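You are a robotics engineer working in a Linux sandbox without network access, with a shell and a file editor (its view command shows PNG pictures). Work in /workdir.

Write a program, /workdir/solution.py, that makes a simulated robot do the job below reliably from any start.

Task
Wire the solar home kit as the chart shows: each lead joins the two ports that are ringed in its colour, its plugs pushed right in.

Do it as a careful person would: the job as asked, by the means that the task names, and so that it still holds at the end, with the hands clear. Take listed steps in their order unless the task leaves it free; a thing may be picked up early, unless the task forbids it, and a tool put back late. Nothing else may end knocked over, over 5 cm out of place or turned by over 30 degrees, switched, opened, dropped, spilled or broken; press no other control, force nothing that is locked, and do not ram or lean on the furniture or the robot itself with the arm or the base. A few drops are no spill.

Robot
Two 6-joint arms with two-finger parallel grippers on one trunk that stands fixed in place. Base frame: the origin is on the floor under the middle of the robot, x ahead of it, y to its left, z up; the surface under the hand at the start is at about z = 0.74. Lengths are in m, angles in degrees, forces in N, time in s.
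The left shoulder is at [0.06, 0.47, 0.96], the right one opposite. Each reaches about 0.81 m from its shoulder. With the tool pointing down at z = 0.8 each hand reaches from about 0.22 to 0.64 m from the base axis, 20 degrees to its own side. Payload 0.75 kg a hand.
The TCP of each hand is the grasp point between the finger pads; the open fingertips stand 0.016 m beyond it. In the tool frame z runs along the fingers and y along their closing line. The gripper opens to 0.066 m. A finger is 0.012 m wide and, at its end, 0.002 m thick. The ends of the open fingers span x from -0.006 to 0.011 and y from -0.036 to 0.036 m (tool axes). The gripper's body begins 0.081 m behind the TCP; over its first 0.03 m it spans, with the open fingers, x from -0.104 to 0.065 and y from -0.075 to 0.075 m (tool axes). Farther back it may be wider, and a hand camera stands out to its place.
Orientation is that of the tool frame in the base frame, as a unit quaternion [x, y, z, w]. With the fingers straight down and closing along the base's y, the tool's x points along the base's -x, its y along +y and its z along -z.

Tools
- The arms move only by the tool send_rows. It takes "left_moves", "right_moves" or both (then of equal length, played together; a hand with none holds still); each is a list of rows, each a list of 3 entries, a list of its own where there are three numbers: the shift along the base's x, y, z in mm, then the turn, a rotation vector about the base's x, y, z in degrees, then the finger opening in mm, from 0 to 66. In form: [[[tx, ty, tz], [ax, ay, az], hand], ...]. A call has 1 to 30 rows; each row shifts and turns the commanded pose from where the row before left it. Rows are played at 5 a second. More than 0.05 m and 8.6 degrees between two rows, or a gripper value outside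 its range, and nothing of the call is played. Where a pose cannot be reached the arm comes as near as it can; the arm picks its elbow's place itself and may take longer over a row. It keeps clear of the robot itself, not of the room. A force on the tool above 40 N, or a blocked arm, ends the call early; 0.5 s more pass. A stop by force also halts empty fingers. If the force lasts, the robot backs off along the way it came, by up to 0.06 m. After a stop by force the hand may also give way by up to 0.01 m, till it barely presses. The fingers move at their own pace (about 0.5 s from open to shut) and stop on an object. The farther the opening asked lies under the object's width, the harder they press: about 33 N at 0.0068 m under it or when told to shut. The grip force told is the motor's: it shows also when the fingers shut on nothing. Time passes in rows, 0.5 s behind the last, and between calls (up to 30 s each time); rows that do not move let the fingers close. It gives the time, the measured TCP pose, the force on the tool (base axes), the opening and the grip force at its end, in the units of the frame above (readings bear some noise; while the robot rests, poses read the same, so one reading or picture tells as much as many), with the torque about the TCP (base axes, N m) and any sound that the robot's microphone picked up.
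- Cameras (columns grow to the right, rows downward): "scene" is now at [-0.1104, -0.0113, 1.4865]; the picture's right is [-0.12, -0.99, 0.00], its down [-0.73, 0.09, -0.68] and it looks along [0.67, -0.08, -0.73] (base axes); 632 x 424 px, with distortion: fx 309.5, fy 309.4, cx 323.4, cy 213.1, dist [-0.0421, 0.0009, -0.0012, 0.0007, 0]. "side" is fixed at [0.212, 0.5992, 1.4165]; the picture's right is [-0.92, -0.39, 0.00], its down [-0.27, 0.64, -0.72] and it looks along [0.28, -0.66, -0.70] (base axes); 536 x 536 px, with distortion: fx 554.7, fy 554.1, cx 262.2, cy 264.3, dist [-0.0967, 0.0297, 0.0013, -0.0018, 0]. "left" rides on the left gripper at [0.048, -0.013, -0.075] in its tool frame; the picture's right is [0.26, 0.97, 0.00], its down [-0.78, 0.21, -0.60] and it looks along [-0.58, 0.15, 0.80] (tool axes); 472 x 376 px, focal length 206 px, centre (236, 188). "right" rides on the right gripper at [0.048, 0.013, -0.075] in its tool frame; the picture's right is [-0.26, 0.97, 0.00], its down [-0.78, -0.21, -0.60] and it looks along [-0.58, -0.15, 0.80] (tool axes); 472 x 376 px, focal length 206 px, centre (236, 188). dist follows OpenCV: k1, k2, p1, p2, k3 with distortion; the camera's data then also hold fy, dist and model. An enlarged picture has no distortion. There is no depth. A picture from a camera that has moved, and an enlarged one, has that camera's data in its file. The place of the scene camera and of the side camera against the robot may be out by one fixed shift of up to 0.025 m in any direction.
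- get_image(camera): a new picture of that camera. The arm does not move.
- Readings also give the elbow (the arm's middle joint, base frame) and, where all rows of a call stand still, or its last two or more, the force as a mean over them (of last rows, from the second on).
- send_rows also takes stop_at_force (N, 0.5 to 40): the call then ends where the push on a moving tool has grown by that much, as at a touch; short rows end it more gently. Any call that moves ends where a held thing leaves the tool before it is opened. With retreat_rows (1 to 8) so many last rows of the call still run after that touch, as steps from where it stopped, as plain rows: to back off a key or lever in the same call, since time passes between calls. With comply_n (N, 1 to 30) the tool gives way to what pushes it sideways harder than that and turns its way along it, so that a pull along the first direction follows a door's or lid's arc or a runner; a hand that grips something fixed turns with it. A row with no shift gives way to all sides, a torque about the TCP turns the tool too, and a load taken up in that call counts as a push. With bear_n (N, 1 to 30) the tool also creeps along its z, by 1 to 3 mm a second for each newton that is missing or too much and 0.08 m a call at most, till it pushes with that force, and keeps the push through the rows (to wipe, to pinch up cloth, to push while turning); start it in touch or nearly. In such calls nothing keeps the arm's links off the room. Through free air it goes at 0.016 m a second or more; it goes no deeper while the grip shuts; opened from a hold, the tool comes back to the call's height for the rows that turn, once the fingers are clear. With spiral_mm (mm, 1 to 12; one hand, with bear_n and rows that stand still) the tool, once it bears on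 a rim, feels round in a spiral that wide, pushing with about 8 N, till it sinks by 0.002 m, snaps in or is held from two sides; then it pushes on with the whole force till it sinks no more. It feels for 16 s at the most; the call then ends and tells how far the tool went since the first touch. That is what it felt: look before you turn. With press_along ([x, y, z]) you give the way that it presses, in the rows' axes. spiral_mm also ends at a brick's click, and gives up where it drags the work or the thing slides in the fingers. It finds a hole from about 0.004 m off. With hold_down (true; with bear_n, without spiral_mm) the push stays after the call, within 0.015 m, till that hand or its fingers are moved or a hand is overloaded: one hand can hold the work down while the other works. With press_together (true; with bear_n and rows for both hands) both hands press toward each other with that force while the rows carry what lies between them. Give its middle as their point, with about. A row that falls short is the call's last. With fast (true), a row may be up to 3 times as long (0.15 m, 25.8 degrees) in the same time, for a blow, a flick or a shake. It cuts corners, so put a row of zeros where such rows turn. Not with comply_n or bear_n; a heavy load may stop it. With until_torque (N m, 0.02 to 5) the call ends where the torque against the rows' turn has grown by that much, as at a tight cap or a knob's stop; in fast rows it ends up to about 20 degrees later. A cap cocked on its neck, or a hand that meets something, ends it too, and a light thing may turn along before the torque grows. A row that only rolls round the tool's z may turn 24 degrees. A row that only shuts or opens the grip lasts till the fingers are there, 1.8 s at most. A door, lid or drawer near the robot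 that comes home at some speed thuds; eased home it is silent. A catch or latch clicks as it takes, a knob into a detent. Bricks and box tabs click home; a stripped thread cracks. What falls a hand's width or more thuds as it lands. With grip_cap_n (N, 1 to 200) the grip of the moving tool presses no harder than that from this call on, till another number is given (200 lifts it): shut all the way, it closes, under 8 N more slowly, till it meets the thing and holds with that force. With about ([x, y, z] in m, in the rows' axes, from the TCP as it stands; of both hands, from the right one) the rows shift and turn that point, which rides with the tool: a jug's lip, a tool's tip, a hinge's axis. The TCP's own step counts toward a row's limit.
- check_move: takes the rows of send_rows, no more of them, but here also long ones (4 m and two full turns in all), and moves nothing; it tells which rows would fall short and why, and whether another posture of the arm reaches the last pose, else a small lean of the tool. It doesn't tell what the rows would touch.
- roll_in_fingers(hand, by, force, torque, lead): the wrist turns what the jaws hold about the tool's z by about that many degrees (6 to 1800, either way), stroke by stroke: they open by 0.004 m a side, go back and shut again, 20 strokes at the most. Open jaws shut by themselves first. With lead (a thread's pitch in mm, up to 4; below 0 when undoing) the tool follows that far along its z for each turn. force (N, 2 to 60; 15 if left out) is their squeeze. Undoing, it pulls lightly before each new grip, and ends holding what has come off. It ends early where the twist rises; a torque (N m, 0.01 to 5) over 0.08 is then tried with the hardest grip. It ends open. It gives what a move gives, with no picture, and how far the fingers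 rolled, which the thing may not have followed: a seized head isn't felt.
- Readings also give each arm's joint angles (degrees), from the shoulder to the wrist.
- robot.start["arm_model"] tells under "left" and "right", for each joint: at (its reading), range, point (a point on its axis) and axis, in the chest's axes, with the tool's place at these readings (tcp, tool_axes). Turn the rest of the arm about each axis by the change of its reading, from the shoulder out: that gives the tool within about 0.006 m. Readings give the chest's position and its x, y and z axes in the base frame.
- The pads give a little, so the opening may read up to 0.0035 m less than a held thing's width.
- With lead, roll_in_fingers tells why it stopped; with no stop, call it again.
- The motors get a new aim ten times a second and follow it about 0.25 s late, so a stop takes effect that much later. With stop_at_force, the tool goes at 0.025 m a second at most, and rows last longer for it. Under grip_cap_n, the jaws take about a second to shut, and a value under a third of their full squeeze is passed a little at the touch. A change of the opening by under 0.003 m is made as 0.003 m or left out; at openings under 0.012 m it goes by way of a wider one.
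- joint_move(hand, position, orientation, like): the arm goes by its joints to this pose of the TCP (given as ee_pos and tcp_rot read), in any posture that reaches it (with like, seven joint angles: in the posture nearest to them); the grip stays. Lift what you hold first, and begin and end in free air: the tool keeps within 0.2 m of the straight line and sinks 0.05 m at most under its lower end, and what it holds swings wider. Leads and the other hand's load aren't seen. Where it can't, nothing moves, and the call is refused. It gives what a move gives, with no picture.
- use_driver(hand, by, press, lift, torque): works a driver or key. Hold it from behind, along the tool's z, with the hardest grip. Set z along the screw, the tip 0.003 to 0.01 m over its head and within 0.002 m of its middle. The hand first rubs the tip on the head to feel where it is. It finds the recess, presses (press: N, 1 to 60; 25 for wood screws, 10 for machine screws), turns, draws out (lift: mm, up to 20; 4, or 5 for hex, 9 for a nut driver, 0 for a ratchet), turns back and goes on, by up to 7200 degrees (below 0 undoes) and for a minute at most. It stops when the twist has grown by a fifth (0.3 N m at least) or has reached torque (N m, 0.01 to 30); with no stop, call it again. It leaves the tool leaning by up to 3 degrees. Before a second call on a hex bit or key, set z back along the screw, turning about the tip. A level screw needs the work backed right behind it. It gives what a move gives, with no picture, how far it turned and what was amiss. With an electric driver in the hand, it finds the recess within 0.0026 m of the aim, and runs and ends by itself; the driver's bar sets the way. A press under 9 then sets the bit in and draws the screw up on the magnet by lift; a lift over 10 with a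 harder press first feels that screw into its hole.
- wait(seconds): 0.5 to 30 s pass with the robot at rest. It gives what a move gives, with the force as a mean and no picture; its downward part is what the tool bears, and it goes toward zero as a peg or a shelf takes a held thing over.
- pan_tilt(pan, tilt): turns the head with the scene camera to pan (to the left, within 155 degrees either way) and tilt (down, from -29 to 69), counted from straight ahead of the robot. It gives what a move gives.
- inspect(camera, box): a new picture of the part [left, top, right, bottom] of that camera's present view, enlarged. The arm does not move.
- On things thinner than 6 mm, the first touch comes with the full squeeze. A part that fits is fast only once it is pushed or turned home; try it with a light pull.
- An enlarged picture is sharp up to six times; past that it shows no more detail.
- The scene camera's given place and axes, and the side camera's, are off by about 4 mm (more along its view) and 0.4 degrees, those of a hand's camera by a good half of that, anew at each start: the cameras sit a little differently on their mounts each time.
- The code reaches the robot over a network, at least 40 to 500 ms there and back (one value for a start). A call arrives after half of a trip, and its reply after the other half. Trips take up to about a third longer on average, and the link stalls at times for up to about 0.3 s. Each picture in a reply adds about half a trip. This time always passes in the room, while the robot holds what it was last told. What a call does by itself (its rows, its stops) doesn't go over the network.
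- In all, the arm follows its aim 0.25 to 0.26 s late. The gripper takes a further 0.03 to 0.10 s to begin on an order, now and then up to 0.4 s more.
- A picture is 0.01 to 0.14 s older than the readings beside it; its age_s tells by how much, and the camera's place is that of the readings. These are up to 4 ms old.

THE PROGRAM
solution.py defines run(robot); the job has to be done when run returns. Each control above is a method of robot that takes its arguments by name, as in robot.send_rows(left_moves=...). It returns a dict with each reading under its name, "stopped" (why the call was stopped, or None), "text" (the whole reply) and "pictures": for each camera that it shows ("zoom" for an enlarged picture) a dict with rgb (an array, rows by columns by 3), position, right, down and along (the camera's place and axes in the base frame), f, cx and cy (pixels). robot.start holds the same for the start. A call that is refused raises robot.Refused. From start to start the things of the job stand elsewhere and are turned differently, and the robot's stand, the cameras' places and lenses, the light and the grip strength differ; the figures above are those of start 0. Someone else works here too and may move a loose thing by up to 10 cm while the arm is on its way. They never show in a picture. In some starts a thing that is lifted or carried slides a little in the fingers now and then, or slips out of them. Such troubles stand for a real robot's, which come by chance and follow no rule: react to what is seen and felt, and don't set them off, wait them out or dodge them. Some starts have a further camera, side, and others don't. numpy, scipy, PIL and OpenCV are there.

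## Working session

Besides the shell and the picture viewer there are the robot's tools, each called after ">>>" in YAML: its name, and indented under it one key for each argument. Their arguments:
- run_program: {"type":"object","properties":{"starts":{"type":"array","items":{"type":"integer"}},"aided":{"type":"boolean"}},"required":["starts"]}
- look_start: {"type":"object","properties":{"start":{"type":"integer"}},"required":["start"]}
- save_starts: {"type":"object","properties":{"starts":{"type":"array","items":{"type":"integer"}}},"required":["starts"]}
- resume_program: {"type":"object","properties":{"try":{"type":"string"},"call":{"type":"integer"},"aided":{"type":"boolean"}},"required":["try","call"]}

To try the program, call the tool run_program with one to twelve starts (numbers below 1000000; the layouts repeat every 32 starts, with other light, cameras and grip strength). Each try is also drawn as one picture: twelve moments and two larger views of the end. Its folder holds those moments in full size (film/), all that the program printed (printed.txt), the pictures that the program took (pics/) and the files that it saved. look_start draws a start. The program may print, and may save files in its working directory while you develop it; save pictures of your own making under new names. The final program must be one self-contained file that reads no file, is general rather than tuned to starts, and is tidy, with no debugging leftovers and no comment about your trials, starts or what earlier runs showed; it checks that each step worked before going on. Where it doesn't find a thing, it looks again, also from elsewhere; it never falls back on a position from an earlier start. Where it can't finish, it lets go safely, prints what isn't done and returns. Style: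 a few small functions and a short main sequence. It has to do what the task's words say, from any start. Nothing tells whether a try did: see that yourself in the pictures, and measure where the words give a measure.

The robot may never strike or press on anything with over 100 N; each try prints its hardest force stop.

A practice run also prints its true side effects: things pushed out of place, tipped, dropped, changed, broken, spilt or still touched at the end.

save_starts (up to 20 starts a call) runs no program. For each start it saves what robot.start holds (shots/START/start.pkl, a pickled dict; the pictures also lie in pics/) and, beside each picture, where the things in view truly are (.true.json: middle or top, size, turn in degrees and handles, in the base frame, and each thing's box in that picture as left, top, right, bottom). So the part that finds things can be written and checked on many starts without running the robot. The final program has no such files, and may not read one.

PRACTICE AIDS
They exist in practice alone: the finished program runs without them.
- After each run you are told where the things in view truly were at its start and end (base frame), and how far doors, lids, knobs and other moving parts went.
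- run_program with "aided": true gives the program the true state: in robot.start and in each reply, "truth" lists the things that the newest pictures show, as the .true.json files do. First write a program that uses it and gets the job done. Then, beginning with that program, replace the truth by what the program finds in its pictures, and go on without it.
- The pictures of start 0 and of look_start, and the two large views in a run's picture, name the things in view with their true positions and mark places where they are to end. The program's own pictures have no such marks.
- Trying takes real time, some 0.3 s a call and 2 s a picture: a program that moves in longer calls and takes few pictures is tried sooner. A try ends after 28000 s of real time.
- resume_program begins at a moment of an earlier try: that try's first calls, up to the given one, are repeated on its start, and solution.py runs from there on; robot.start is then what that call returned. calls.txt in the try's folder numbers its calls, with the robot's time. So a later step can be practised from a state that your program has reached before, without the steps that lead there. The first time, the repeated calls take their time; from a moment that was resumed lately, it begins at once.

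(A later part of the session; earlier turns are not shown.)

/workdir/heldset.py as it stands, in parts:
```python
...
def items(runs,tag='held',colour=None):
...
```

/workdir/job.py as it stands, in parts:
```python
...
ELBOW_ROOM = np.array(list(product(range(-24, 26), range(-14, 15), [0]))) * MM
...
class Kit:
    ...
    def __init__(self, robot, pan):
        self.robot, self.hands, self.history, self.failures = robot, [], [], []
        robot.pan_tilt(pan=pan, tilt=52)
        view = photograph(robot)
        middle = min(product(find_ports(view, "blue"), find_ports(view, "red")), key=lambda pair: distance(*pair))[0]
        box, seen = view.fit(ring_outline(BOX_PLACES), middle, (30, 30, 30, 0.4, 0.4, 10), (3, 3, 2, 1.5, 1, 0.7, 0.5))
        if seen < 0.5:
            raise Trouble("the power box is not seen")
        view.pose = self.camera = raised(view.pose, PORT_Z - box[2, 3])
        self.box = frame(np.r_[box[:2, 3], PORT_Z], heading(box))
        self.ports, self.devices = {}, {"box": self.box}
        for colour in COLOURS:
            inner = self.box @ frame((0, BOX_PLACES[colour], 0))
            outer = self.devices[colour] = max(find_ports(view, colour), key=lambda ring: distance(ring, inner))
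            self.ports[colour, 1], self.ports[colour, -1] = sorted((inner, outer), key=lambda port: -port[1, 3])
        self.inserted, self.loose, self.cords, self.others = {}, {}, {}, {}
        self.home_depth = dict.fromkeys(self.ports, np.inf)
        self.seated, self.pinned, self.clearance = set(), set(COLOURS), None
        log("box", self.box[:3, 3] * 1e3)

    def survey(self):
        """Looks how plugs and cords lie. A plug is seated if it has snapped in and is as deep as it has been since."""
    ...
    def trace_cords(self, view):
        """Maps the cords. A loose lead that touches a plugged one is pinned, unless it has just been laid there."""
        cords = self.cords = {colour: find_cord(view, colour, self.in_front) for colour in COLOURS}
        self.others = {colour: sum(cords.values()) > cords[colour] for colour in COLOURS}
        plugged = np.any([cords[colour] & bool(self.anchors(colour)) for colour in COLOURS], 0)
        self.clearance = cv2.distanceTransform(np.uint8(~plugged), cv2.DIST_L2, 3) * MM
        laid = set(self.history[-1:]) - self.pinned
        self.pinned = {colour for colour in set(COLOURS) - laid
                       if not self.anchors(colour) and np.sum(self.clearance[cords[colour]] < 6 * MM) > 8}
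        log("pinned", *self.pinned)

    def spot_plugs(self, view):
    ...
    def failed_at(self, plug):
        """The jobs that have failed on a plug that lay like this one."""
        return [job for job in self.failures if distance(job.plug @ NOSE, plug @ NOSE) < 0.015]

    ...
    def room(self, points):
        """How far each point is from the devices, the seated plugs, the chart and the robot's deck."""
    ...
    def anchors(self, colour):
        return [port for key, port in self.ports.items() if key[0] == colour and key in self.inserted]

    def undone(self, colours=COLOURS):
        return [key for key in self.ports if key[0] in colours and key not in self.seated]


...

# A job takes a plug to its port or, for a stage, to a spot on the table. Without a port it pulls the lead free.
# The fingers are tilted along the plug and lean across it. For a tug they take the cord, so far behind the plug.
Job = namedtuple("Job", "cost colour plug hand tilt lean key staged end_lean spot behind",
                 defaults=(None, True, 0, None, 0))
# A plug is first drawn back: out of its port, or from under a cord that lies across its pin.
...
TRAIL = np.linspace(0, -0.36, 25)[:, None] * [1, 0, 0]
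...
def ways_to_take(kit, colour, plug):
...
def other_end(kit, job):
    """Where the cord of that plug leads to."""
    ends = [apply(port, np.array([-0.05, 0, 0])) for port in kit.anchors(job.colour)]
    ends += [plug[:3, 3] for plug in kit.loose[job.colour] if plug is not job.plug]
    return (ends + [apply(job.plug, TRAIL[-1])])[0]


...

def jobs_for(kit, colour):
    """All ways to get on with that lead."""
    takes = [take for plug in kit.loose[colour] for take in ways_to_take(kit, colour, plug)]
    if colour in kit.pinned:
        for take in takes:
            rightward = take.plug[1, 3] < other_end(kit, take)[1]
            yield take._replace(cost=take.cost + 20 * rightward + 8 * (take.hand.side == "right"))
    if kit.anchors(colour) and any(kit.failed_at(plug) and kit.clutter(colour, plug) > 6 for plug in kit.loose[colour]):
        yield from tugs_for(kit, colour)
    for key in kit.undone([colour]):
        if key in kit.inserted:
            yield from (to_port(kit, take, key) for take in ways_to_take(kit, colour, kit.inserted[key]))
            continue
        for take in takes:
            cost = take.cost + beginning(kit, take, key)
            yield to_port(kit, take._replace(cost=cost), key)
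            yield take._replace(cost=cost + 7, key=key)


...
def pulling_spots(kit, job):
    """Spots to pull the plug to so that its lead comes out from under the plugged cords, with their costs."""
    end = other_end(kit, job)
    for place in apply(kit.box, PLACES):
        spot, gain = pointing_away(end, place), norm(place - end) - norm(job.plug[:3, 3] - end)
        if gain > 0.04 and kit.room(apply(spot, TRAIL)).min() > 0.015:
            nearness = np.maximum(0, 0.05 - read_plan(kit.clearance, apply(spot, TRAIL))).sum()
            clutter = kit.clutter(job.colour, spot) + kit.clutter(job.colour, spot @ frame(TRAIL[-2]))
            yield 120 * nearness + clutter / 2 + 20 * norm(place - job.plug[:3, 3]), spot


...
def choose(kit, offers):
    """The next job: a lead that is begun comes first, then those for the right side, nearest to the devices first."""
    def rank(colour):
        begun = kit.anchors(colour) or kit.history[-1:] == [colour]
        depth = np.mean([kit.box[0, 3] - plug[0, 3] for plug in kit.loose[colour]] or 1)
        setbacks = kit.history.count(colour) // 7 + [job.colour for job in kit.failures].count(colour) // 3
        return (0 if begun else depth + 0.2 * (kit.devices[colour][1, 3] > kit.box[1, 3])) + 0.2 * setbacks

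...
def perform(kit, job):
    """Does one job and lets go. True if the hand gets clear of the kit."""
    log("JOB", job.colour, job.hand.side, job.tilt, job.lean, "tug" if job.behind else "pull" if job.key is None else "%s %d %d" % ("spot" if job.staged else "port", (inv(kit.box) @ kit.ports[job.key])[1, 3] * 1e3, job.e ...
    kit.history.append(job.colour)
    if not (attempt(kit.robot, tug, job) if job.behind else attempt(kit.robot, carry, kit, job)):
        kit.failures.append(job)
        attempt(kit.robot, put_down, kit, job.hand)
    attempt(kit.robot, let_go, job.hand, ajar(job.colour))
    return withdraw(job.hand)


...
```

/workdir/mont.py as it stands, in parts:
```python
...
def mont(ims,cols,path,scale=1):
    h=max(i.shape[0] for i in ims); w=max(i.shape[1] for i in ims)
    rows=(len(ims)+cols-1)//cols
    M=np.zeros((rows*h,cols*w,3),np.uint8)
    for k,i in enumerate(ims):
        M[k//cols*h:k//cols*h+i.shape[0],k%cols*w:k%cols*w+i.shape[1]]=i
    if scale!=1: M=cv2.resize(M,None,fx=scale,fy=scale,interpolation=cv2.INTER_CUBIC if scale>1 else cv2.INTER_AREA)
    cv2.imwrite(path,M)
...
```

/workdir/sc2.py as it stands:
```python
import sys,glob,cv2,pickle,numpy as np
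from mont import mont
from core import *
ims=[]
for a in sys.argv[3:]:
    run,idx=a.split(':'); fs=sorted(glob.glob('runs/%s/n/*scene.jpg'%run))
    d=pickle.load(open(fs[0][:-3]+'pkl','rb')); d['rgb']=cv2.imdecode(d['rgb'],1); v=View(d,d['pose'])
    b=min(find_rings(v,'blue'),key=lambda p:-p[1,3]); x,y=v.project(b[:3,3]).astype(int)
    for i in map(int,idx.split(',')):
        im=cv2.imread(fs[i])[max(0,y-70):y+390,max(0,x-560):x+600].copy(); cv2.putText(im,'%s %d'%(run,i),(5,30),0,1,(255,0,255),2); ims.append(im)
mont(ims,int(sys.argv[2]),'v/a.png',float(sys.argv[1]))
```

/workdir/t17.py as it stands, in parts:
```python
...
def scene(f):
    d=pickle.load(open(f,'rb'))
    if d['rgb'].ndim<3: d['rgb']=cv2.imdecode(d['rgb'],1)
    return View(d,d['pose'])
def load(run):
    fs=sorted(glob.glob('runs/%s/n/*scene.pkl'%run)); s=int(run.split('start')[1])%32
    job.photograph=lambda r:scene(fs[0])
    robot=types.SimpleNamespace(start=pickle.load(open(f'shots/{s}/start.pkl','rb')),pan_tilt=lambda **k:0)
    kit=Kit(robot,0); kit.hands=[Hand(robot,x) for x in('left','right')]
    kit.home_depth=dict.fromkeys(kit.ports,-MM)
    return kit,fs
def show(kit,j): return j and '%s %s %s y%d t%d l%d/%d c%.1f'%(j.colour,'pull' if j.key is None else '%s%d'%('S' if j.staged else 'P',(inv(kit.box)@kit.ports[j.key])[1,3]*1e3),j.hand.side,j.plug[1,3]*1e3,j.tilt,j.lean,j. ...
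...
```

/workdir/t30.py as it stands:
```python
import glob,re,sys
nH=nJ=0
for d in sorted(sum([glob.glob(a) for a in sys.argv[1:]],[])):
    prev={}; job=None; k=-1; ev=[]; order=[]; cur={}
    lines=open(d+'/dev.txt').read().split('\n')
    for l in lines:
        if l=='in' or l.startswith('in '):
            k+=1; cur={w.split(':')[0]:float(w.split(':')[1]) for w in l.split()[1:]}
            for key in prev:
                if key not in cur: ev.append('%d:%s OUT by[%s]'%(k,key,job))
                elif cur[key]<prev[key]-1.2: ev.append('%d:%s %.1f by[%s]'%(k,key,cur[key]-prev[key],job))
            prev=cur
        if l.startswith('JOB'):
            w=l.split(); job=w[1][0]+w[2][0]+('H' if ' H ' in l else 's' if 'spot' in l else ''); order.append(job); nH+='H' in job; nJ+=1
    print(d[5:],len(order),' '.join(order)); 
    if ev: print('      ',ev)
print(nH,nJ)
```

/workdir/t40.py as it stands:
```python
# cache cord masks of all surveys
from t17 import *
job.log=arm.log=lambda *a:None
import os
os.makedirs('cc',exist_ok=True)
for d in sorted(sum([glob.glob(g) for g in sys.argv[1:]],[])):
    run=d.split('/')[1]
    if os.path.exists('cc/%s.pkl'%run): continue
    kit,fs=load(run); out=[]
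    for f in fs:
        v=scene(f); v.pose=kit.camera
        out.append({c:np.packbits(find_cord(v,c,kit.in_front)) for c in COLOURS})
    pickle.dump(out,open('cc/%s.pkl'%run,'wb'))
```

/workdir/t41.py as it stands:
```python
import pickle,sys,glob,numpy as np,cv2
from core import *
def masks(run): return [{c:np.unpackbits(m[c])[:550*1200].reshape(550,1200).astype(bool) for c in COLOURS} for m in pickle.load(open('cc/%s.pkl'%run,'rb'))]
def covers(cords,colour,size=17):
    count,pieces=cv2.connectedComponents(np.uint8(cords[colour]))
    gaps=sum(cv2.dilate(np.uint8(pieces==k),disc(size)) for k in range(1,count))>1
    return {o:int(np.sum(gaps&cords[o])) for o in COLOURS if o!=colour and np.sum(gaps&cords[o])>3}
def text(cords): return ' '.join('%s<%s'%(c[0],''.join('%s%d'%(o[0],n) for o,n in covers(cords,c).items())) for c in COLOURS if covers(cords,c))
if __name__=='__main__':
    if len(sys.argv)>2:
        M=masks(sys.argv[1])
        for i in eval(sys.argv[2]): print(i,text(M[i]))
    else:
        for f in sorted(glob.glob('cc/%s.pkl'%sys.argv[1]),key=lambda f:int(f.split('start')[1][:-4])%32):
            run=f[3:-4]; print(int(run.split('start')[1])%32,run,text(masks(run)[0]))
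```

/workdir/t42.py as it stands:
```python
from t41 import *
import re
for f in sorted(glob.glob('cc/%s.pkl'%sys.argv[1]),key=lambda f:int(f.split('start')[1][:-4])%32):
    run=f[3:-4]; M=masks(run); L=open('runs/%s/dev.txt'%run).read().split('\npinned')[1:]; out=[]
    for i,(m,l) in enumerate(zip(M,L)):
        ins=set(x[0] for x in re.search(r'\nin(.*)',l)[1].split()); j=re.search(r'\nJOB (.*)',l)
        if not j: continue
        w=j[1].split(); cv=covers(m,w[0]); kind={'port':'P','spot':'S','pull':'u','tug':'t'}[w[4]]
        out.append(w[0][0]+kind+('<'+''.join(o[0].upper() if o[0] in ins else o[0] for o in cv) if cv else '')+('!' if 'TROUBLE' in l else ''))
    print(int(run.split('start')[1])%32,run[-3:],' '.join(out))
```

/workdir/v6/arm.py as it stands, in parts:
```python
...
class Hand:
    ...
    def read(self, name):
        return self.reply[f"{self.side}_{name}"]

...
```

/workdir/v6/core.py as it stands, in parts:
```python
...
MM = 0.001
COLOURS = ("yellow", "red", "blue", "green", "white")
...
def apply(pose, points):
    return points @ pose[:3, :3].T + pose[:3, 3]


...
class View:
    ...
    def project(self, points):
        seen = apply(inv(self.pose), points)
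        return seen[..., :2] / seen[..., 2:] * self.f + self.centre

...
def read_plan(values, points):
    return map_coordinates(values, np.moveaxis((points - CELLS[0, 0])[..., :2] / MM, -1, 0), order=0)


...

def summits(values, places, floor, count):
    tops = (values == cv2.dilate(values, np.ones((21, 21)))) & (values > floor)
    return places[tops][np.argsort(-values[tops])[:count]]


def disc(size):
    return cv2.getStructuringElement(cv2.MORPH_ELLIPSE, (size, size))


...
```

>>> run_program:
  starts: [216,248,280,312,182,220,206,218]

```text
start 216: the program ran to its end; ended at 1213 s after 802 calls; force stops 0; side effects: none; picture: runs/041_start216/film.png
truly, at the start (base frame, m): yellow test lead middle [0.334, -0.041, 0.743]; yellow plug middle [0.315, 0.129, 0.746], turned 3.0 degrees; yellow plug middle [0.369, -0.207, 0.746], turned -165.0 degrees; red test lead middle [0.41, 0.025, 0.744]; red plug middle [0.353, 0.184, 0.746], turned 12.0 degrees; red plug middle [0.423, -0.134, 0.746], turned 157.0 degrees; blue test lead middle [0.379, -0.139, 0.743]; blue plug middle [0.365, 0.031, 0.746], turned 6.0 degrees; blue plug middle [0.386, -0.309, 0.746], turned -179.0 degrees; green test lead middle [0.323, -0.122, 0.743]; green plug middle [0.301, 0.047, 0.746], turned 7.0 degrees; green plug middle [0.344, -0.291, 0.746], turned -175.0 degrees; white test lead middle [0.402, -0.044, 0.743]; white plug middle [0.406, 0.121, 0.746], turned 10.0 degrees; white plug middle [0.401, -0.211, 0.746], turned -166.0 degrees; wiring chart middle [0.633, -0.046, 0.904], turned -90.0 degrees
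truly, at the end (base frame, m): yellow test lead middle [0.334, 0.065, 0.755]; yellow plug middle [0.38, 0.184, 0.772], turned -55.0 degrees; yellow plug middle [0.438, -0.016, 0.771], turned -90.0 degrees; red test lead middle [0.362, -0.015, 0.763]; red plug middle [0.431, 0.071, 0.772], turned -157.0 degrees; red plug middle [0.438, -0.049, 0.772], turned 90.0 degrees; blue test lead middle [0.347, -0.145, 0.76]; blue plug middle [0.438, -0.082, 0.772], turned -90.0 degrees; blue plug middle [0.433, -0.216, 0.772], turned -96.0 degrees; green test lead middle [0.359, -0.165, 0.763]; green plug middle [0.437, -0.114, 0.772], turned -93.0 degrees; green plug middle [0.416, -0.29, 0.772], turned -112.0 degrees; white test lead middle [0.336, -0.225, 0.755]; white plug middle [0.437, -0.149, 0.772], turned -90.0 degrees; white plug middle [0.376, -0.356, 0.771], turned -129.0 degrees; lantern cell middle [0.252, -0.68, 0.756], turned -90.0 degrees
truly, parts that move: white flat box right front ear turns from 90 (shut) to 0 (open) degrees: -0 at the start, -0 to -0 on the way, -0 at the end
something keeps the fingers off the plug

start 248: the program ran to its end; ended at 911 s after 831 calls; force stops 0; side effects: none; picture: runs/041_start248/film.png
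truly, at the start (base frame, m): yellow test lead middle [0.334, -0.041, 0.743]; yellow plug middle [0.315, 0.129, 0.746], turned 3.0 degrees; yellow plug middle [0.369, -0.208, 0.746], turned -165.0 degrees; red test lead middle [0.41, 0.025, 0.744]; red plug middle [0.353, 0.183, 0.746], turned 12.0 degrees; red plug middle [0.423, -0.134, 0.746], turned 157.0 degrees; blue test lead middle [0.379, -0.139, 0.743]; blue plug middle [0.365, 0.031, 0.746], turned 6.0 degrees; blue plug middle [0.385, -0.309, 0.746], turned -179.0 degrees; green test lead middle [0.323, -0.122, 0.743]; green plug middle [0.301, 0.047, 0.746], turned 7.0 degrees; green plug middle [0.344, -0.291, 0.746], turned -175.0 degrees; white test lead middle [0.402, -0.044, 0.743]; white plug middle [0.406, 0.121, 0.746], turned 10.0 degrees; white plug middle [0.401, -0.211, 0.746], turned -166.0 degrees; wiring chart middle [0.633, -0.047, 0.904], turned -90.0 degrees
truly, at the end (base frame, m): yellow test lead middle [0.334, 0.06, 0.757]; yellow plug middle [0.38, 0.184, 0.771], turned -55.0 degrees; yellow plug middle [0.438, -0.016, 0.772], turned -90.0 degrees; red test lead middle [0.346, 0.017, 0.759]; red plug middle [0.431, 0.071, 0.772], turned 161.0 degrees; red plug middle [0.438, -0.05, 0.772], turned -89.0 degrees; blue test lead middle [0.348, -0.137, 0.756]; blue plug middle [0.438, -0.082, 0.772], turned -90.0 degrees; blue plug middle [0.433, -0.216, 0.772], turned -96.0 degrees; green test lead middle [0.344, -0.186, 0.759]; green plug middle [0.438, -0.115, 0.772], turned -90.0 degrees; green plug middle [0.416, -0.291, 0.772], turned -110.0 degrees; white test lead middle [0.341, -0.22, 0.756]; white plug middle [0.437, -0.149, 0.773], turned -90.0 degrees; white plug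 middle [0.375, -0.356, 0.772], turned -129.0 degrees; lantern cell middle [0.251, -0.681, 0.756], turned -90.0 degrees
truly, parts that move: white flat box right front ear turns from 90 (shut) to 0 (open) degrees: -0 at the start, -0 to -0 on the way, -0 at the end
something keeps the fingers off the plug
the fingers have not closed on the green plug alone
something keeps the fingers off the plug
something keeps the fingers off the plug

start 280: the program ran to its end; ended at 1766 s after 1222 calls; force stops 1, the hardest at 40 N; side effects: none; picture: runs/041_start280/film.png
truly, at the start (base frame, m): yellow test lead middle [0.334, -0.041, 0.743]; yellow plug middle [0.315, 0.129, 0.746], turned 3.0 degrees; yellow plug middle [0.369, -0.208, 0.746], turned -165.0 degrees; red test lead middle [0.41, 0.025, 0.744]; red plug middle [0.353, 0.183, 0.746], turned 12.0 degrees; red plug middle [0.423, -0.134, 0.746], turned 157.0 degrees; blue test lead middle [0.379, -0.139, 0.743]; blue plug middle [0.365, 0.031, 0.746], turned 6.0 degrees; blue plug middle [0.385, -0.309, 0.746], turned -179.0 degrees; green test lead middle [0.323, -0.122, 0.743]; green plug middle [0.301, 0.047, 0.746], turned 7.0 degrees; green plug middle [0.344, -0.291, 0.746], turned -175.0 degrees; white test lead middle [0.402, -0.044, 0.743]; white plug middle [0.406, 0.121, 0.746], turned 10.0 degrees; white plug middle [0.401, -0.211, 0.746], turned -166.0 degrees; wiring chart middle [0.633, -0.047, 0.904], turned -90.0 degrees
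truly, at the end (base frame, m): yellow test lead middle [0.364, 0.038, 0.763]; yellow plug middle [0.38, 0.183, 0.772], turned -52.0 degrees; yellow plug middle [0.438, -0.016, 0.772], turned -90.0 degrees; red test lead middle [0.38, -0.036, 0.767]; red plug middle [0.431, 0.07, 0.772], turned -79.0 degrees; red plug middle [0.438, -0.05, 0.771], turned -90.0 degrees; blue test lead middle [0.369, -0.11, 0.76]; blue plug middle [0.415, -0.088, 0.752], turned 106.0 degrees; blue plug middle [0.433, -0.215, 0.772], turned -98.0 degrees; green test lead middle [0.347, -0.182, 0.756]; green plug middle [0.438, -0.115, 0.772], turned -91.0 degrees; green plug middle [0.416, -0.291, 0.772], turned -110.0 degrees; white test lead middle [0.339, -0.221, 0.757]; white plug middle [0.437, -0.149, 0.772], turned -90.0 degrees; white plug middle [0.376, -0.357, 0.772], turned -128.0 degrees; lantern cell middle [0.251, -0.681, 0.756], turned -90.0 degrees
truly, parts that move: white flat box right front ear turns from 90 (shut) to 0 (open) degrees: -0 at the start, -0 to -0 on the way, -0 at the end
something keeps the fingers off the plug
the fingers have not closed on the blue cord alone
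something keeps the fingers off the plug
something keeps the fingers off the plug
something keeps the fingers off the plug
the fingers have not closed on the green plug alone
something keeps the fingers off the plug
something keeps the fingers off the plug
the fingers have not closed on the green plug alone
the fingers have not closed on the green plug alone
something holds the right hand back
stopped in row 3 (right hand): the force on the tool passed its limit at 40 N (the readings are from after the stop); the commanded pose is now the measured one
the fingers have not closed on the blue cord alone
Not done: the left blue port has no plug right in.

start 312: the program ran to its end; ended at 1059 s after 772 calls; force stops 0; side effects: none; picture: runs/041_start312/film.png
truly, at the start (base frame, m): yellow test lead middle [0.334, -0.041, 0.743]; yellow plug middle [0.315, 0.129, 0.746], turned 3.0 degrees; yellow plug middle [0.369, -0.208, 0.746], turned -165.0 degrees; red test lead middle [0.41, 0.025, 0.744]; red plug middle [0.353, 0.183, 0.746], turned 12.0 degrees; red plug middle [0.423, -0.134, 0.746], turned 157.0 degrees; blue test lead middle [0.379, -0.139, 0.743]; blue plug middle [0.365, 0.031, 0.746], turned 6.0 degrees; blue plug middle [0.385, -0.309, 0.746], turned -179.0 degrees; green test lead middle [0.323, -0.122, 0.743]; green plug middle [0.301, 0.047, 0.746], turned 7.0 degrees; green plug middle [0.344, -0.291, 0.746], turned -175.0 degrees; white test lead middle [0.402, -0.044, 0.743]; white plug middle [0.406, 0.121, 0.746], turned 10.0 degrees; white plug middle [0.401, -0.211, 0.746], turned -166.0 degrees; wiring chart middle [0.633, -0.047, 0.904], turned -90.0 degrees
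truly, at the end (base frame, m): yellow test lead middle [0.334, 0.063, 0.755]; yellow plug middle [0.38, 0.184, 0.771], turned -55.0 degrees; yellow plug middle [0.438, -0.016, 0.772], turned -90.0 degrees; red test lead middle [0.389, -0.033, 0.772]; red plug middle [0.431, 0.07, 0.772], turned 96.0 degrees; red plug middle [0.438, -0.05, 0.772], turned -90.0 degrees; blue test lead middle [0.355, -0.123, 0.758]; blue plug middle [0.437, -0.081, 0.772], turned -93.0 degrees; blue plug middle [0.433, -0.216, 0.772], turned -96.0 degrees; green test lead middle [0.35, -0.175, 0.76]; green plug middle [0.438, -0.115, 0.772], turned -90.0 degrees; green plug middle [0.416, -0.29, 0.772], turned -113.0 degrees; white test lead middle [0.338, -0.223, 0.755]; white plug middle [0.437, -0.149, 0.772], turned -90.0 degrees; white plug middle [0.375, -0.357, 0.772], turned -128.0 degrees; lantern cell middle [0.251, -0.681, 0.756], turned -90.0 degrees
truly, parts that move: white flat box right front ear turns from 90 (shut) to 0 (open) degrees: -0 at the start, -0 to -0 on the way, -0 at the end
something keeps the fingers off the plug
something holds the left hand back

start 182: the program ran to its end; ended at 829 s after 703 calls; force stops 0; side effects: none; picture: runs/041_start182/film.png
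truly, at the start (base frame, m): yellow test lead middle [0.378, 0.109, 0.743]; yellow plug middle [0.376, 0.279, 0.746], turned 1.0 degrees; yellow plug middle [0.379, -0.062, 0.746], turned -179.0 degrees; red test lead middle [0.317, 0.074, 0.743]; red plug middle [0.324, 0.245, 0.746], turned -3.0 degrees; red plug middle [0.308, -0.096, 0.746], turned 177.0 degrees; blue test lead middle [0.418, 0.038, 0.743]; blue plug middle [0.417, 0.208, 0.746], turned 0.0 degrees; blue plug middle [0.417, -0.133, 0.746], turned -180.0 degrees; green test lead middle [0.362, 0.028, 0.743]; green plug middle [0.368, 0.198, 0.746], turned -2.0 degrees; green plug middle [0.356, -0.143, 0.746], turned 178.0 degrees; white test lead middle [0.448, 0.083, 0.743]; white plug middle [0.447, 0.253, 0.746], turned 0.0 degrees; white plug middle [0.447, -0.088, 0.746], turned -180.0 degrees; wiring chart middle [0.682, 0.1, 0.904], turned -85.0 degrees
truly, at the end (base frame, m): yellow test lead middle [0.384, 0.212, 0.756]; yellow plug middle [0.43, 0.335, 0.772], turned -55.0 degrees; yellow plug middle [0.488, 0.134, 0.772], turned -90.0 degrees; red test lead middle [0.394, 0.155, 0.758]; red plug middle [0.48, 0.221, 0.772], turned -83.0 degrees; red plug middle [0.488, 0.101, 0.773], turned -90.0 degrees; blue test lead middle [0.398, 0.013, 0.756]; blue plug middle [0.488, 0.068, 0.772], turned -90.0 degrees; blue plug middle [0.483, -0.066, 0.772], turned -96.0 degrees; green test lead middle [0.393, -0.039, 0.76]; green plug middle [0.488, 0.035, 0.772], turned -90.0 degrees; green plug middle [0.465, -0.14, 0.773], turned -110.0 degrees; white test lead middle [0.385, -0.077, 0.756]; white plug middle [0.487, 0.002, 0.772], turned -90.0 degrees; white plug middle [0.426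, -0.206, 0.772], turned -128.0 degrees; lantern cell middle [0.302, -0.53, 0.756], turned -90.0 degrees
something keeps the fingers off the plug

start 220: the program ran to its end; ended at 734 s after 652 calls; force stops 0; side effects: none; picture: runs/041_start220/film.png
truly, at the start (base frame, m): yellow test lead middle [0.39, 0.128, 0.743]; yellow plug middle [0.395, 0.299, 0.746], turned -2.0 degrees; yellow plug middle [0.383, -0.042, 0.746], turned 178.0 degrees; red test lead middle [0.315, 0.071, 0.743]; red plug middle [0.3, 0.241, 0.746], turned 5.0 degrees; red plug middle [0.328, -0.1, 0.746], turned -175.0 degrees; blue test lead middle [0.411, -0.028, 0.743]; blue plug middle [0.414, 0.143, 0.746], turned -1.0 degrees; blue plug middle [0.393, -0.197, 0.746], turned 168.0 degrees; green test lead middle [0.433, -0.124, 0.744]; green plug middle [0.468, 0.043, 0.746], turned -10.0 degrees; green plug middle [0.393, -0.29, 0.746], turned 166.0 degrees; white test lead middle [0.455, 0.028, 0.743]; white plug middle [0.452, 0.198, 0.746], turned 1.0 degrees; white plug middle [0.457, -0.143, 0.746], turned 179.0 degrees; wiring chart middle [0.667, -0.025, 0.904], turned -95.0 degrees
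truly, at the end (base frame, m): yellow test lead middle [0.384, 0.161, 0.756]; yellow plug middle [0.43, 0.285, 0.772], turned -55.0 degrees; yellow plug middle [0.488, 0.084, 0.772], turned -90.0 degrees; red test lead middle [0.395, 0.106, 0.756]; red plug middle [0.481, 0.171, 0.771], turned -82.0 degrees; red plug middle [0.488, 0.051, 0.772], turned -90.0 degrees; blue test lead middle [0.397, -0.043, 0.758]; blue plug middle [0.488, 0.018, 0.772], turned -90.0 degrees; blue plug middle [0.483, -0.116, 0.772], turned -96.0 degrees; green test lead middle [0.395, -0.086, 0.757]; green plug middle [0.488, -0.015, 0.772], turned -90.0 degrees; green plug middle [0.465, -0.19, 0.773], turned -110.0 degrees; white test lead middle [0.389, -0.123, 0.759]; white plug middle [0.487, -0.048, 0.772], turned -90.0 degrees; white plug middle [0.426, -0.257, 0.772], turned -128.0 degrees; lantern cell middle [0.302, -0.58, 0.756], turned -90.0 degrees

start 206: the program ran to its end; ended at 862 s after 757 calls; force stops 0; side effects: none; picture: runs/041_start206/film.png
truly, at the start (base frame, m): yellow test lead middle [0.325, -0.038, 0.743]; yellow plug middle [0.308, 0.132, 0.746], turned 5.0 degrees; yellow plug middle [0.341, -0.208, 0.746], turned -175.0 degrees; red test lead middle [0.253, -0.026, 0.744]; red plug middle [0.24, 0.144, 0.746], turned 4.0 degrees; red plug middle [0.267, -0.197, 0.746], turned -170.0 degrees; blue test lead middle [0.369, -0.122, 0.743]; blue plug middle [0.367, 0.049, 0.746], turned 0.0 degrees; blue plug middle [0.369, -0.292, 0.746], turned -180.0 degrees; green test lead middle [0.284, -0.202, 0.743]; green plug middle [0.236, -0.039, 0.746], turned 6.0 degrees; green plug middle [0.337, -0.365, 0.746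], turned -164.0 degrees; white test lead middle [0.383, -0.049, 0.743]; white plug middle [0.381, 0.122, 0.746], turned 0.0 degrees; white plug middle [0.383, -0.219, 0.746], turned -180.0 degrees; wiring chart middle [0.62, -0.202, 0.904], turned -90.0 degrees
truly, at the end (base frame, m): yellow test lead middle [0.334, 0.062, 0.756]; yellow plug middle [0.38, 0.184, 0.772], turned -55.0 degrees; yellow plug middle [0.438, -0.017, 0.772], turned -90.0 degrees; red test lead middle [0.348, -0.003, 0.759]; red plug middle [0.431, 0.071, 0.771], turned 98.0 degrees; red plug middle [0.438, -0.05, 0.772], turned 90.0 degrees; blue test lead middle [0.35, -0.133, 0.756]; blue plug middle [0.438, -0.082, 0.772], turned -91.0 degrees; blue plug middle [0.433, -0.216, 0.772], turned -96.0 degrees; green test lead middle [0.347, -0.18, 0.759]; green plug middle [0.438, -0.116, 0.771], turned -90.0 degrees; green plug middle [0.416, -0.29, 0.772], turned -111.0 degrees; white test lead middle [0.335, -0.227, 0.756]; white plug middle [0.437, -0.149, 0.772], turned -90.0 degrees; white plug middle [0.375, -0.357, 0.772], turned -128.0 degrees; lantern cell middle [0.251, -0.681, 0.756], turned -90.0 degrees
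truly, parts that move: white flat box right front ear turns from 90 (shut) to 0 (open) degrees: -0 at the start, -0 to -0 on the way, -0 at the end

start 218: the program ran to its end; ended at 894 s after 784 calls; force stops 0; side effects: none; picture: runs/041_start218/film.png
truly, at the start (base frame, m): yellow test lead middle [0.398, 0.061, 0.743]; yellow plug middle [0.399, 0.231, 0.746], turned 0.0 degrees; yellow plug middle [0.398, -0.11, 0.746], turned 179.0 degrees; red test lead middle [0.324, 0.084, 0.743]; red plug middle [0.289, 0.251, 0.746], turned 8.0 degrees; red plug middle [0.383, -0.075, 0.749], turned -151.0 degrees; blue test lead middle [0.462, -0.034, 0.743]; blue plug middle [0.471, 0.135, 0.746], turned 1.0 degrees; blue plug middle [0.445, -0.203, 0.746], turned 172.0 degrees; green test lead middle [0.337, -0.087, 0.743]; green plug middle [0.3, 0.08, 0.746], turned 12.0 degrees; green plug middle [0.373, -0.254, 0.746], turned -168.0 degrees; white test lead middle [0.452, 0.033, 0.744]; white plug middle [0.447, 0.203, 0.746], turned 1.0 degrees; white plug middle [0.446, -0.137, 0.748], turned 175.0 degrees; wiring chart middle [0.672, 0.026, 0.904], turned -84.0 degrees
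truly, at the end (base frame, m): yellow test lead middle [0.383, 0.163, 0.757]; yellow plug middle [0.43, 0.284, 0.772], turned -55.0 degrees; yellow plug middle [0.487, 0.084, 0.773], turned -91.0 degrees; red test lead middle [0.395, 0.108, 0.757]; red plug middle [0.481, 0.171, 0.773], turned -83.0 degrees; red plug middle [0.488, 0.051, 0.772], turned -90.0 degrees; blue test lead middle [0.44, -0.013, 0.757]; blue plug middle [0.487, 0.018, 0.773], turned -90.0 degrees; blue plug middle [0.483, -0.115, 0.772], turned -99.0 degrees; green test lead middle [0.393, -0.091, 0.759]; green plug middle [0.487, -0.016, 0.772], turned -87.0 degrees; green plug middle [0.465, -0.19, 0.773], turned -110.0 degrees; white test lead middle [0.384, -0.129, 0.757]; white plug middle [0.487, -0.049, 0.772], turned -90.0 degrees; white plug middle [0.425, -0.257, 0.772], turned -128.0 degrees; lantern cell middle [0.301, -0.581, 0.756], turned -90.0 degrees
```

```bash
cd /workdir; timeout 500 python3 t40.py 'runs/041*'; python3 t42.py '041*'; python3 t30.py 'runs/041*' | grep "\["; python3 sc2.py 0.45 3 041_start280:1,3,4,7,8,10,12,14,16,20,24,30
```

```text
14 206 wP wP bu<W bP bP gu<W gP<r gP<r yu<BG yP yP ru<BG ru<BG ru ru rP rP
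22 182 wP wP bu<W bP bP! bt bP gu<yBW gS gP gP yu<BGW yP yP rP rP
24 216 wP<r wP<r bu bP bP! bt bP gu<yB gP<r gP<r bP<rG rP yu<B yP yP rt<B rP<B
24 248 wP<r wP<r bu bP bP gu<yBW! gu<yBW! gu<yBW! gu<yBW! gu<yBW gP gP ru<yBG rP rP yu yu yP yP wP<BG
24 312 wP<r wP<r bu bP bP! bt bP gu<yrBW gP<r gP<r ru<G! rP rP yu<G yP yP rP rP
24 280 wP<r wP<r bu bP bP! bt! bt bP! gu<rB! gu<rB! gu<rB! bt ru rP rP yu<RBg! yu<RBg! yu<RBg yP<RB yt<RB yP<RB gu<YRW! gu<YRW! gP<YW gP<YRW yP<R yP<R bP<YRG bt<YG rP<G bP<G! bt<YG! bt<YRG yP
26 218 bP<w bP<w wu<B wu wS wP wP gu gS gP gP yu<rGW yP yP ru<G ru rP rP
28 220 wP<g wP<g gu<W gP gP bu<G bS bP bP yu<B yP yP rP rP
       ['10:b1 -2.7 by[gr]']
       ['12:b-1 -1.7 by[br]', '25:y1 -1.5 by[gr]', '29:r1 OUT by[br]']
       ['14:r1 OUT by[yl]', '14:r-1 OUT by[yl]']
```

View /workdir/v/a.png

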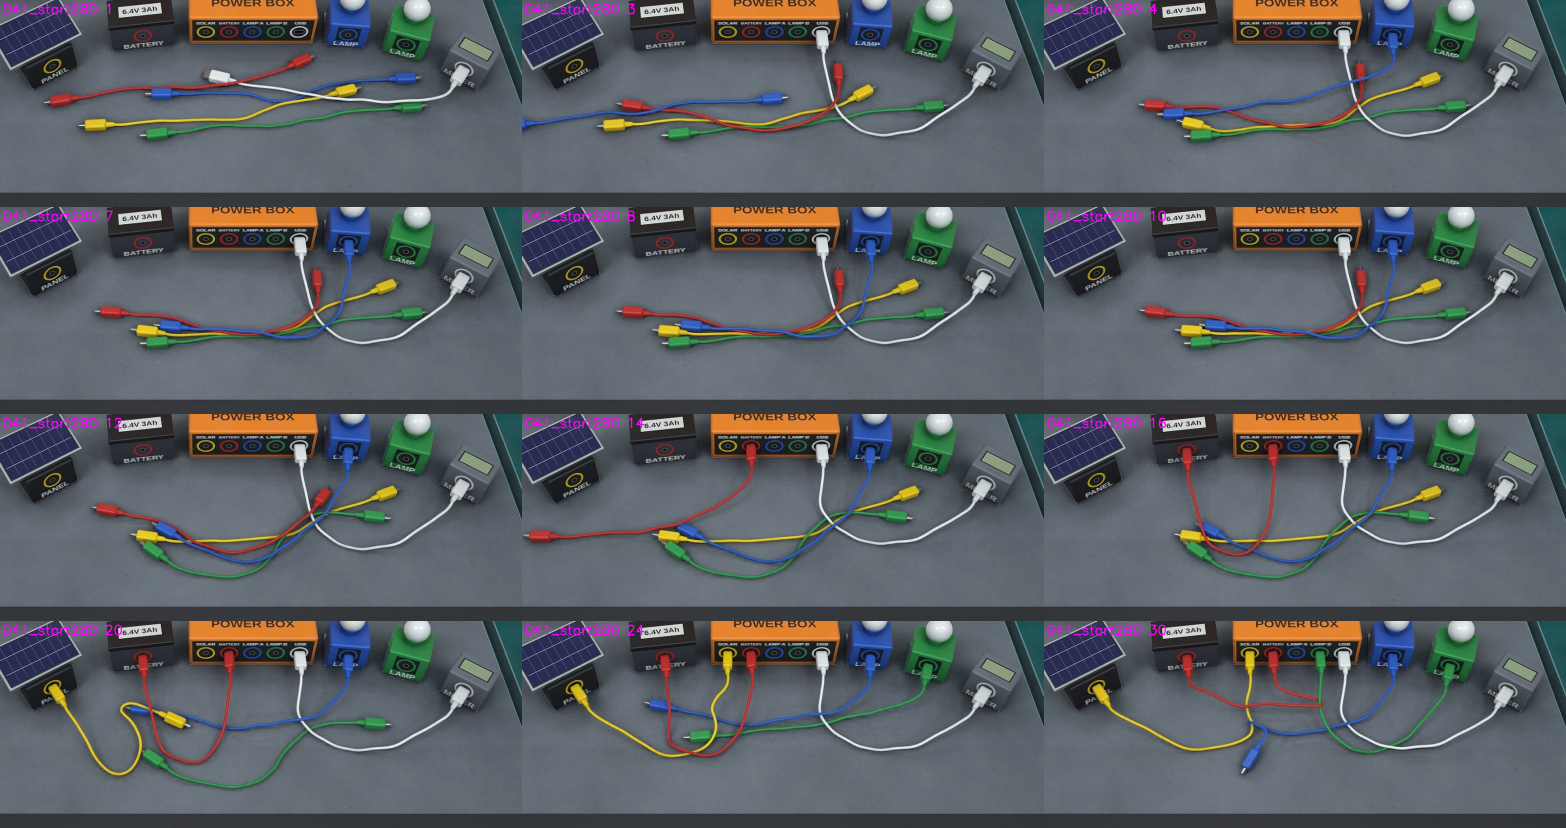

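```bash
cd /workdir && mkdir -p v7 && cp core.py arm.py job.py v7/ && python3 - <<'P'
def sub(f,a,b):
    s=open(f).read(); assert s.count(a)==1,(f,a,s.count(a)); open(f,'w').write(s.replace(a,b))
sub('core.py','''def summits(''','''def breaks(cord):
    """The cells between the pieces of a cord, where something lies across it."""
    count, pieces = cv2.connectedComponents(np.uint8(cord))
    return sum(cv2.dilate(np.uint8(pieces == piece), disc(17)) for piece in range(1, count)) > 1


def summits(''')
sub('job.py','''        self.robot, self.hands, self.history, self.failures = robot, [], [], []
''','''        self.robot, self.hands, self.history, self.failures, self.set_aside = robot, [], [], [], []
''')
sub('job.py','''        self.seated, self.pinned, self.clearance = set(), set(COLOURS), None
''','''        self.seated, self.pinned = set(), set(COLOURS)
''')
sub('job.py','''        plugged = np.any([cords[colour] & bool(self.anchors(colour)) for colour in COLOURS], 0)
        self.clearance = cv2.distanceTransform(np.uint8(~plugged), cv2.DIST_L2, 3) * MM
        laid = set(self.history[-1:]) - self.pinned
        self.pinned = {colour for colour in set(COLOURS) - laid
                       if not self.anchors(colour) and np.sum(self.clearance[cords[colour]] < 6 * MM) > 8}
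        log("pinned", *self.pinned)
''','''        laid, touching = set(self.history[-1:]) - self.pinned, self.clearance() < 6 * MM
        self.pinned = {colour for colour in set(COLOURS) - laid
                       if not self.anchors(colour) and np.sum(touching & cords[colour]) > 8}
        log("pinned", *self.pinned)

    def clearance(self, also=None):
        """How far each cell of the plan is from the plugged cords and from the cord of that colour."""
        cords = np.any([self.cords[colour] & bool(self.anchors(colour) or colour == also) for colour in COLOURS], 0)
        return cv2.distanceTransform(np.uint8(~cords), cv2.DIST_L2, 3) * MM

    def in_the_way(self, colour):
        """The loose leads that lie across that lead, or against a plug of it that could not be taken."""
        crossings = breaks(self.cords[colour])
        crowded = [apply(plug, ELBOW_ROOM) for plug in self.loose[colour] if self.failed_at(plug)]
        return [other for other, cord in self.cords.items() if other != colour and not self.anchors(other)
                and np.sum(cord & crossings) + sum(read_plan(cord, points).sum() for points in crowded) > 30]
''')
sub('job.py','''# A job takes a plug to its port or, for a stage, to a spot on the table. Without a port it pulls the lead free.
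''','''# A job takes a plug to its port or, for a stage, to a spot on the table.
# Without a port it pulls the lead free, or aside for the sake of another lead.
''')
sub('job.py','''spot behind",
                 defaults=(None, True, 0, None, 0))''','''spot behind sake",
                 defaults=(None, True, 0, None, 0, None))''')
sub('job.py','''def jobs_for(kit, colour):
    """All ways to get on with that lead."""
    takes = [take for plug in kit.loose[colour] for take in ways_to_take(kit, colour, plug)]
    if colour in kit.pinned:
        for take in takes:
            rightward = take.plug[1, 3] < other_end(kit, take)[1]
            yield take._replace(cost=take.cost + 20 * rightward + 8 * (take.hand.side == "right"))
    if kit.anchors''','''def pulls_for(kit, colour):
    """Ways to pull a loose lead away; best to the left, where there is room."""
    for plug in kit.loose[colour]:
        for take in ways_to_take(kit, colour, plug):
            rightward = plug[1, 3] < other_end(kit, take)[1]
            yield take._replace(cost=take.cost + 20 * rightward + 8 * (take.hand.side == "right"))


def jobs_for(kit, colour):
    """All ways to get on with that lead."""
    takes = [take for plug in kit.loose[colour] for take in ways_to_take(kit, colour, plug)]
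    for other in kit.in_the_way(colour) if kit.undone([colour]) else ():
        yield from (pull._replace(cost=pull.cost - 8 + 8 * kit.set_aside.count(other), sake=colour)
                    for pull in pulls_for(kit, other))
    if colour in kit.pinned:
        yield from pulls_for(kit, colour)
    if kit.anchors''')
sub('job.py','''    """Spots to pull the plug to so that its lead comes out from under the plugged cords, with their costs."""
    end = other_end(kit, job)
''','''    """Spots to pull the plug to so that its lead comes clear of the cords that it hinders, with their costs."""
    end, clearance = other_end(kit, job), kit.clearance(job.sake)
''')
sub('job.py','read_plan(kit.clearance, apply','read_plan(clearance, apply')
sub('job.py','depth + 0.2 * (kit.devices','depth + 0.5 * (kit.devices')
sub('job.py','''    kit.history.append(job.colour)
''','''    kit.history.append(job.sake or job.colour)
    kit.set_aside += [job.colour] if job.sake else []
''')
sub('job.py','"tug" if job.behind else "pull" if','"tug" if job.behind else "aside" if job.sake else "pull" if')
P
sed -i "s/'tug':'t'}/'tug':'t','aside':'A'}/" t42.py
cat > t46.py <<'P'
from t17 import *
from mont import mont
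job.log=arm.log=lambda *a:None
ims=[]
for a in sys.argv[1:]:
    run,i,*c=a.split(':'); kit,fs=load(run); v=scene(fs[int(i)]); job.photograph=lambda r:v; kit.survey()
    if c: kit.history=[c[0]]
    if len(c)>1: kit.failures=[Job(0,c[0],kit.loose[c[0]][0],None,20,0)]
    t=time.time(); j=choose(kit,jobs_for); print(a,show(kit,j),j.sake,j.behind,'%.0fs'%(time.time()-t))
    im=v.rgb[...,::-1].copy(); P=lambda p:tuple(v.project(p).astype(int).tolist())
    cv2.circle(im,P(j.plug[:3,3]),14,(255,0,255),2)
    if j.spot is not None:
        cv2.circle(im,P(j.spot[:3,3]),10,(255,255,0),2)
        if j.key is None: cv2.line(im,P(j.spot[:3,3]),P(apply(j.spot,TRAIL[-2])),(255,255,0),2)
    x,y=P(kit.box[:3,3]); ims.append(im[max(0,y-70):y+390,max(0,x-860):x+500])
mont(ims,3,'v/a.png',.38)
P
python3 t46.py 040_start184:0 041_start280:4:blue:f 039_start144:0 040_start163:8 040_start186:0 040_start188:0 040_start174:5 040_start173:3 039_start137:7
```

```text
040_start184:0 red pull left y168 t30 l0/0 c-6.2 white 0 1s
041_start280:4:blue:f red pull left y119 t20 l0/0 c-3.3 blue 0 7s
039_start144:0 yellow pull left y263 t20 l0/0 c-7.6 white 0 1s
040_start163:8 red pull left y169 t20 l0/0 c-7.6 green 0 2s
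040_start186:0 blue P-134 right y-189 t20 l16/0 c7.2 None 0 1s
040_start188:0 green pull left y51 t0 l-16/0 c-3.6 white 0 1s
040_start174:5 red pull left y154 t20 l8/0 c-6.6 green 0 1s
040_start173:3 blue pull left y234 t20 l0/0 c3.8 None 0 2s
039_start137:7 red pull left y268 t20 l0/0 c-7.6 green 0 2s
```

View /workdir/v/a.png

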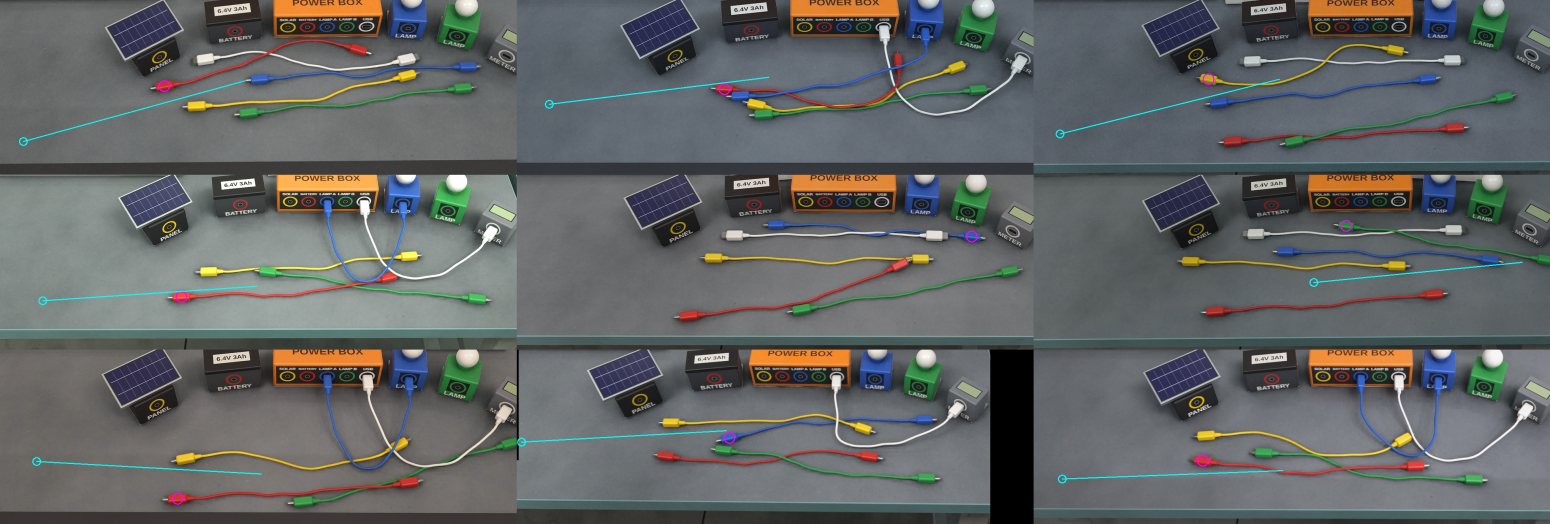

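```bash
cd /workdir && sed -i 's/for points in crowded) > 30\]/for points in crowded) > 15]/' job.py && ./final.sh >/dev/null; python3 lint.py && ./build.sh arm.py job.py
```

```text
unused top ['run']
long plug_outline 27
undefined []
long lines []
```

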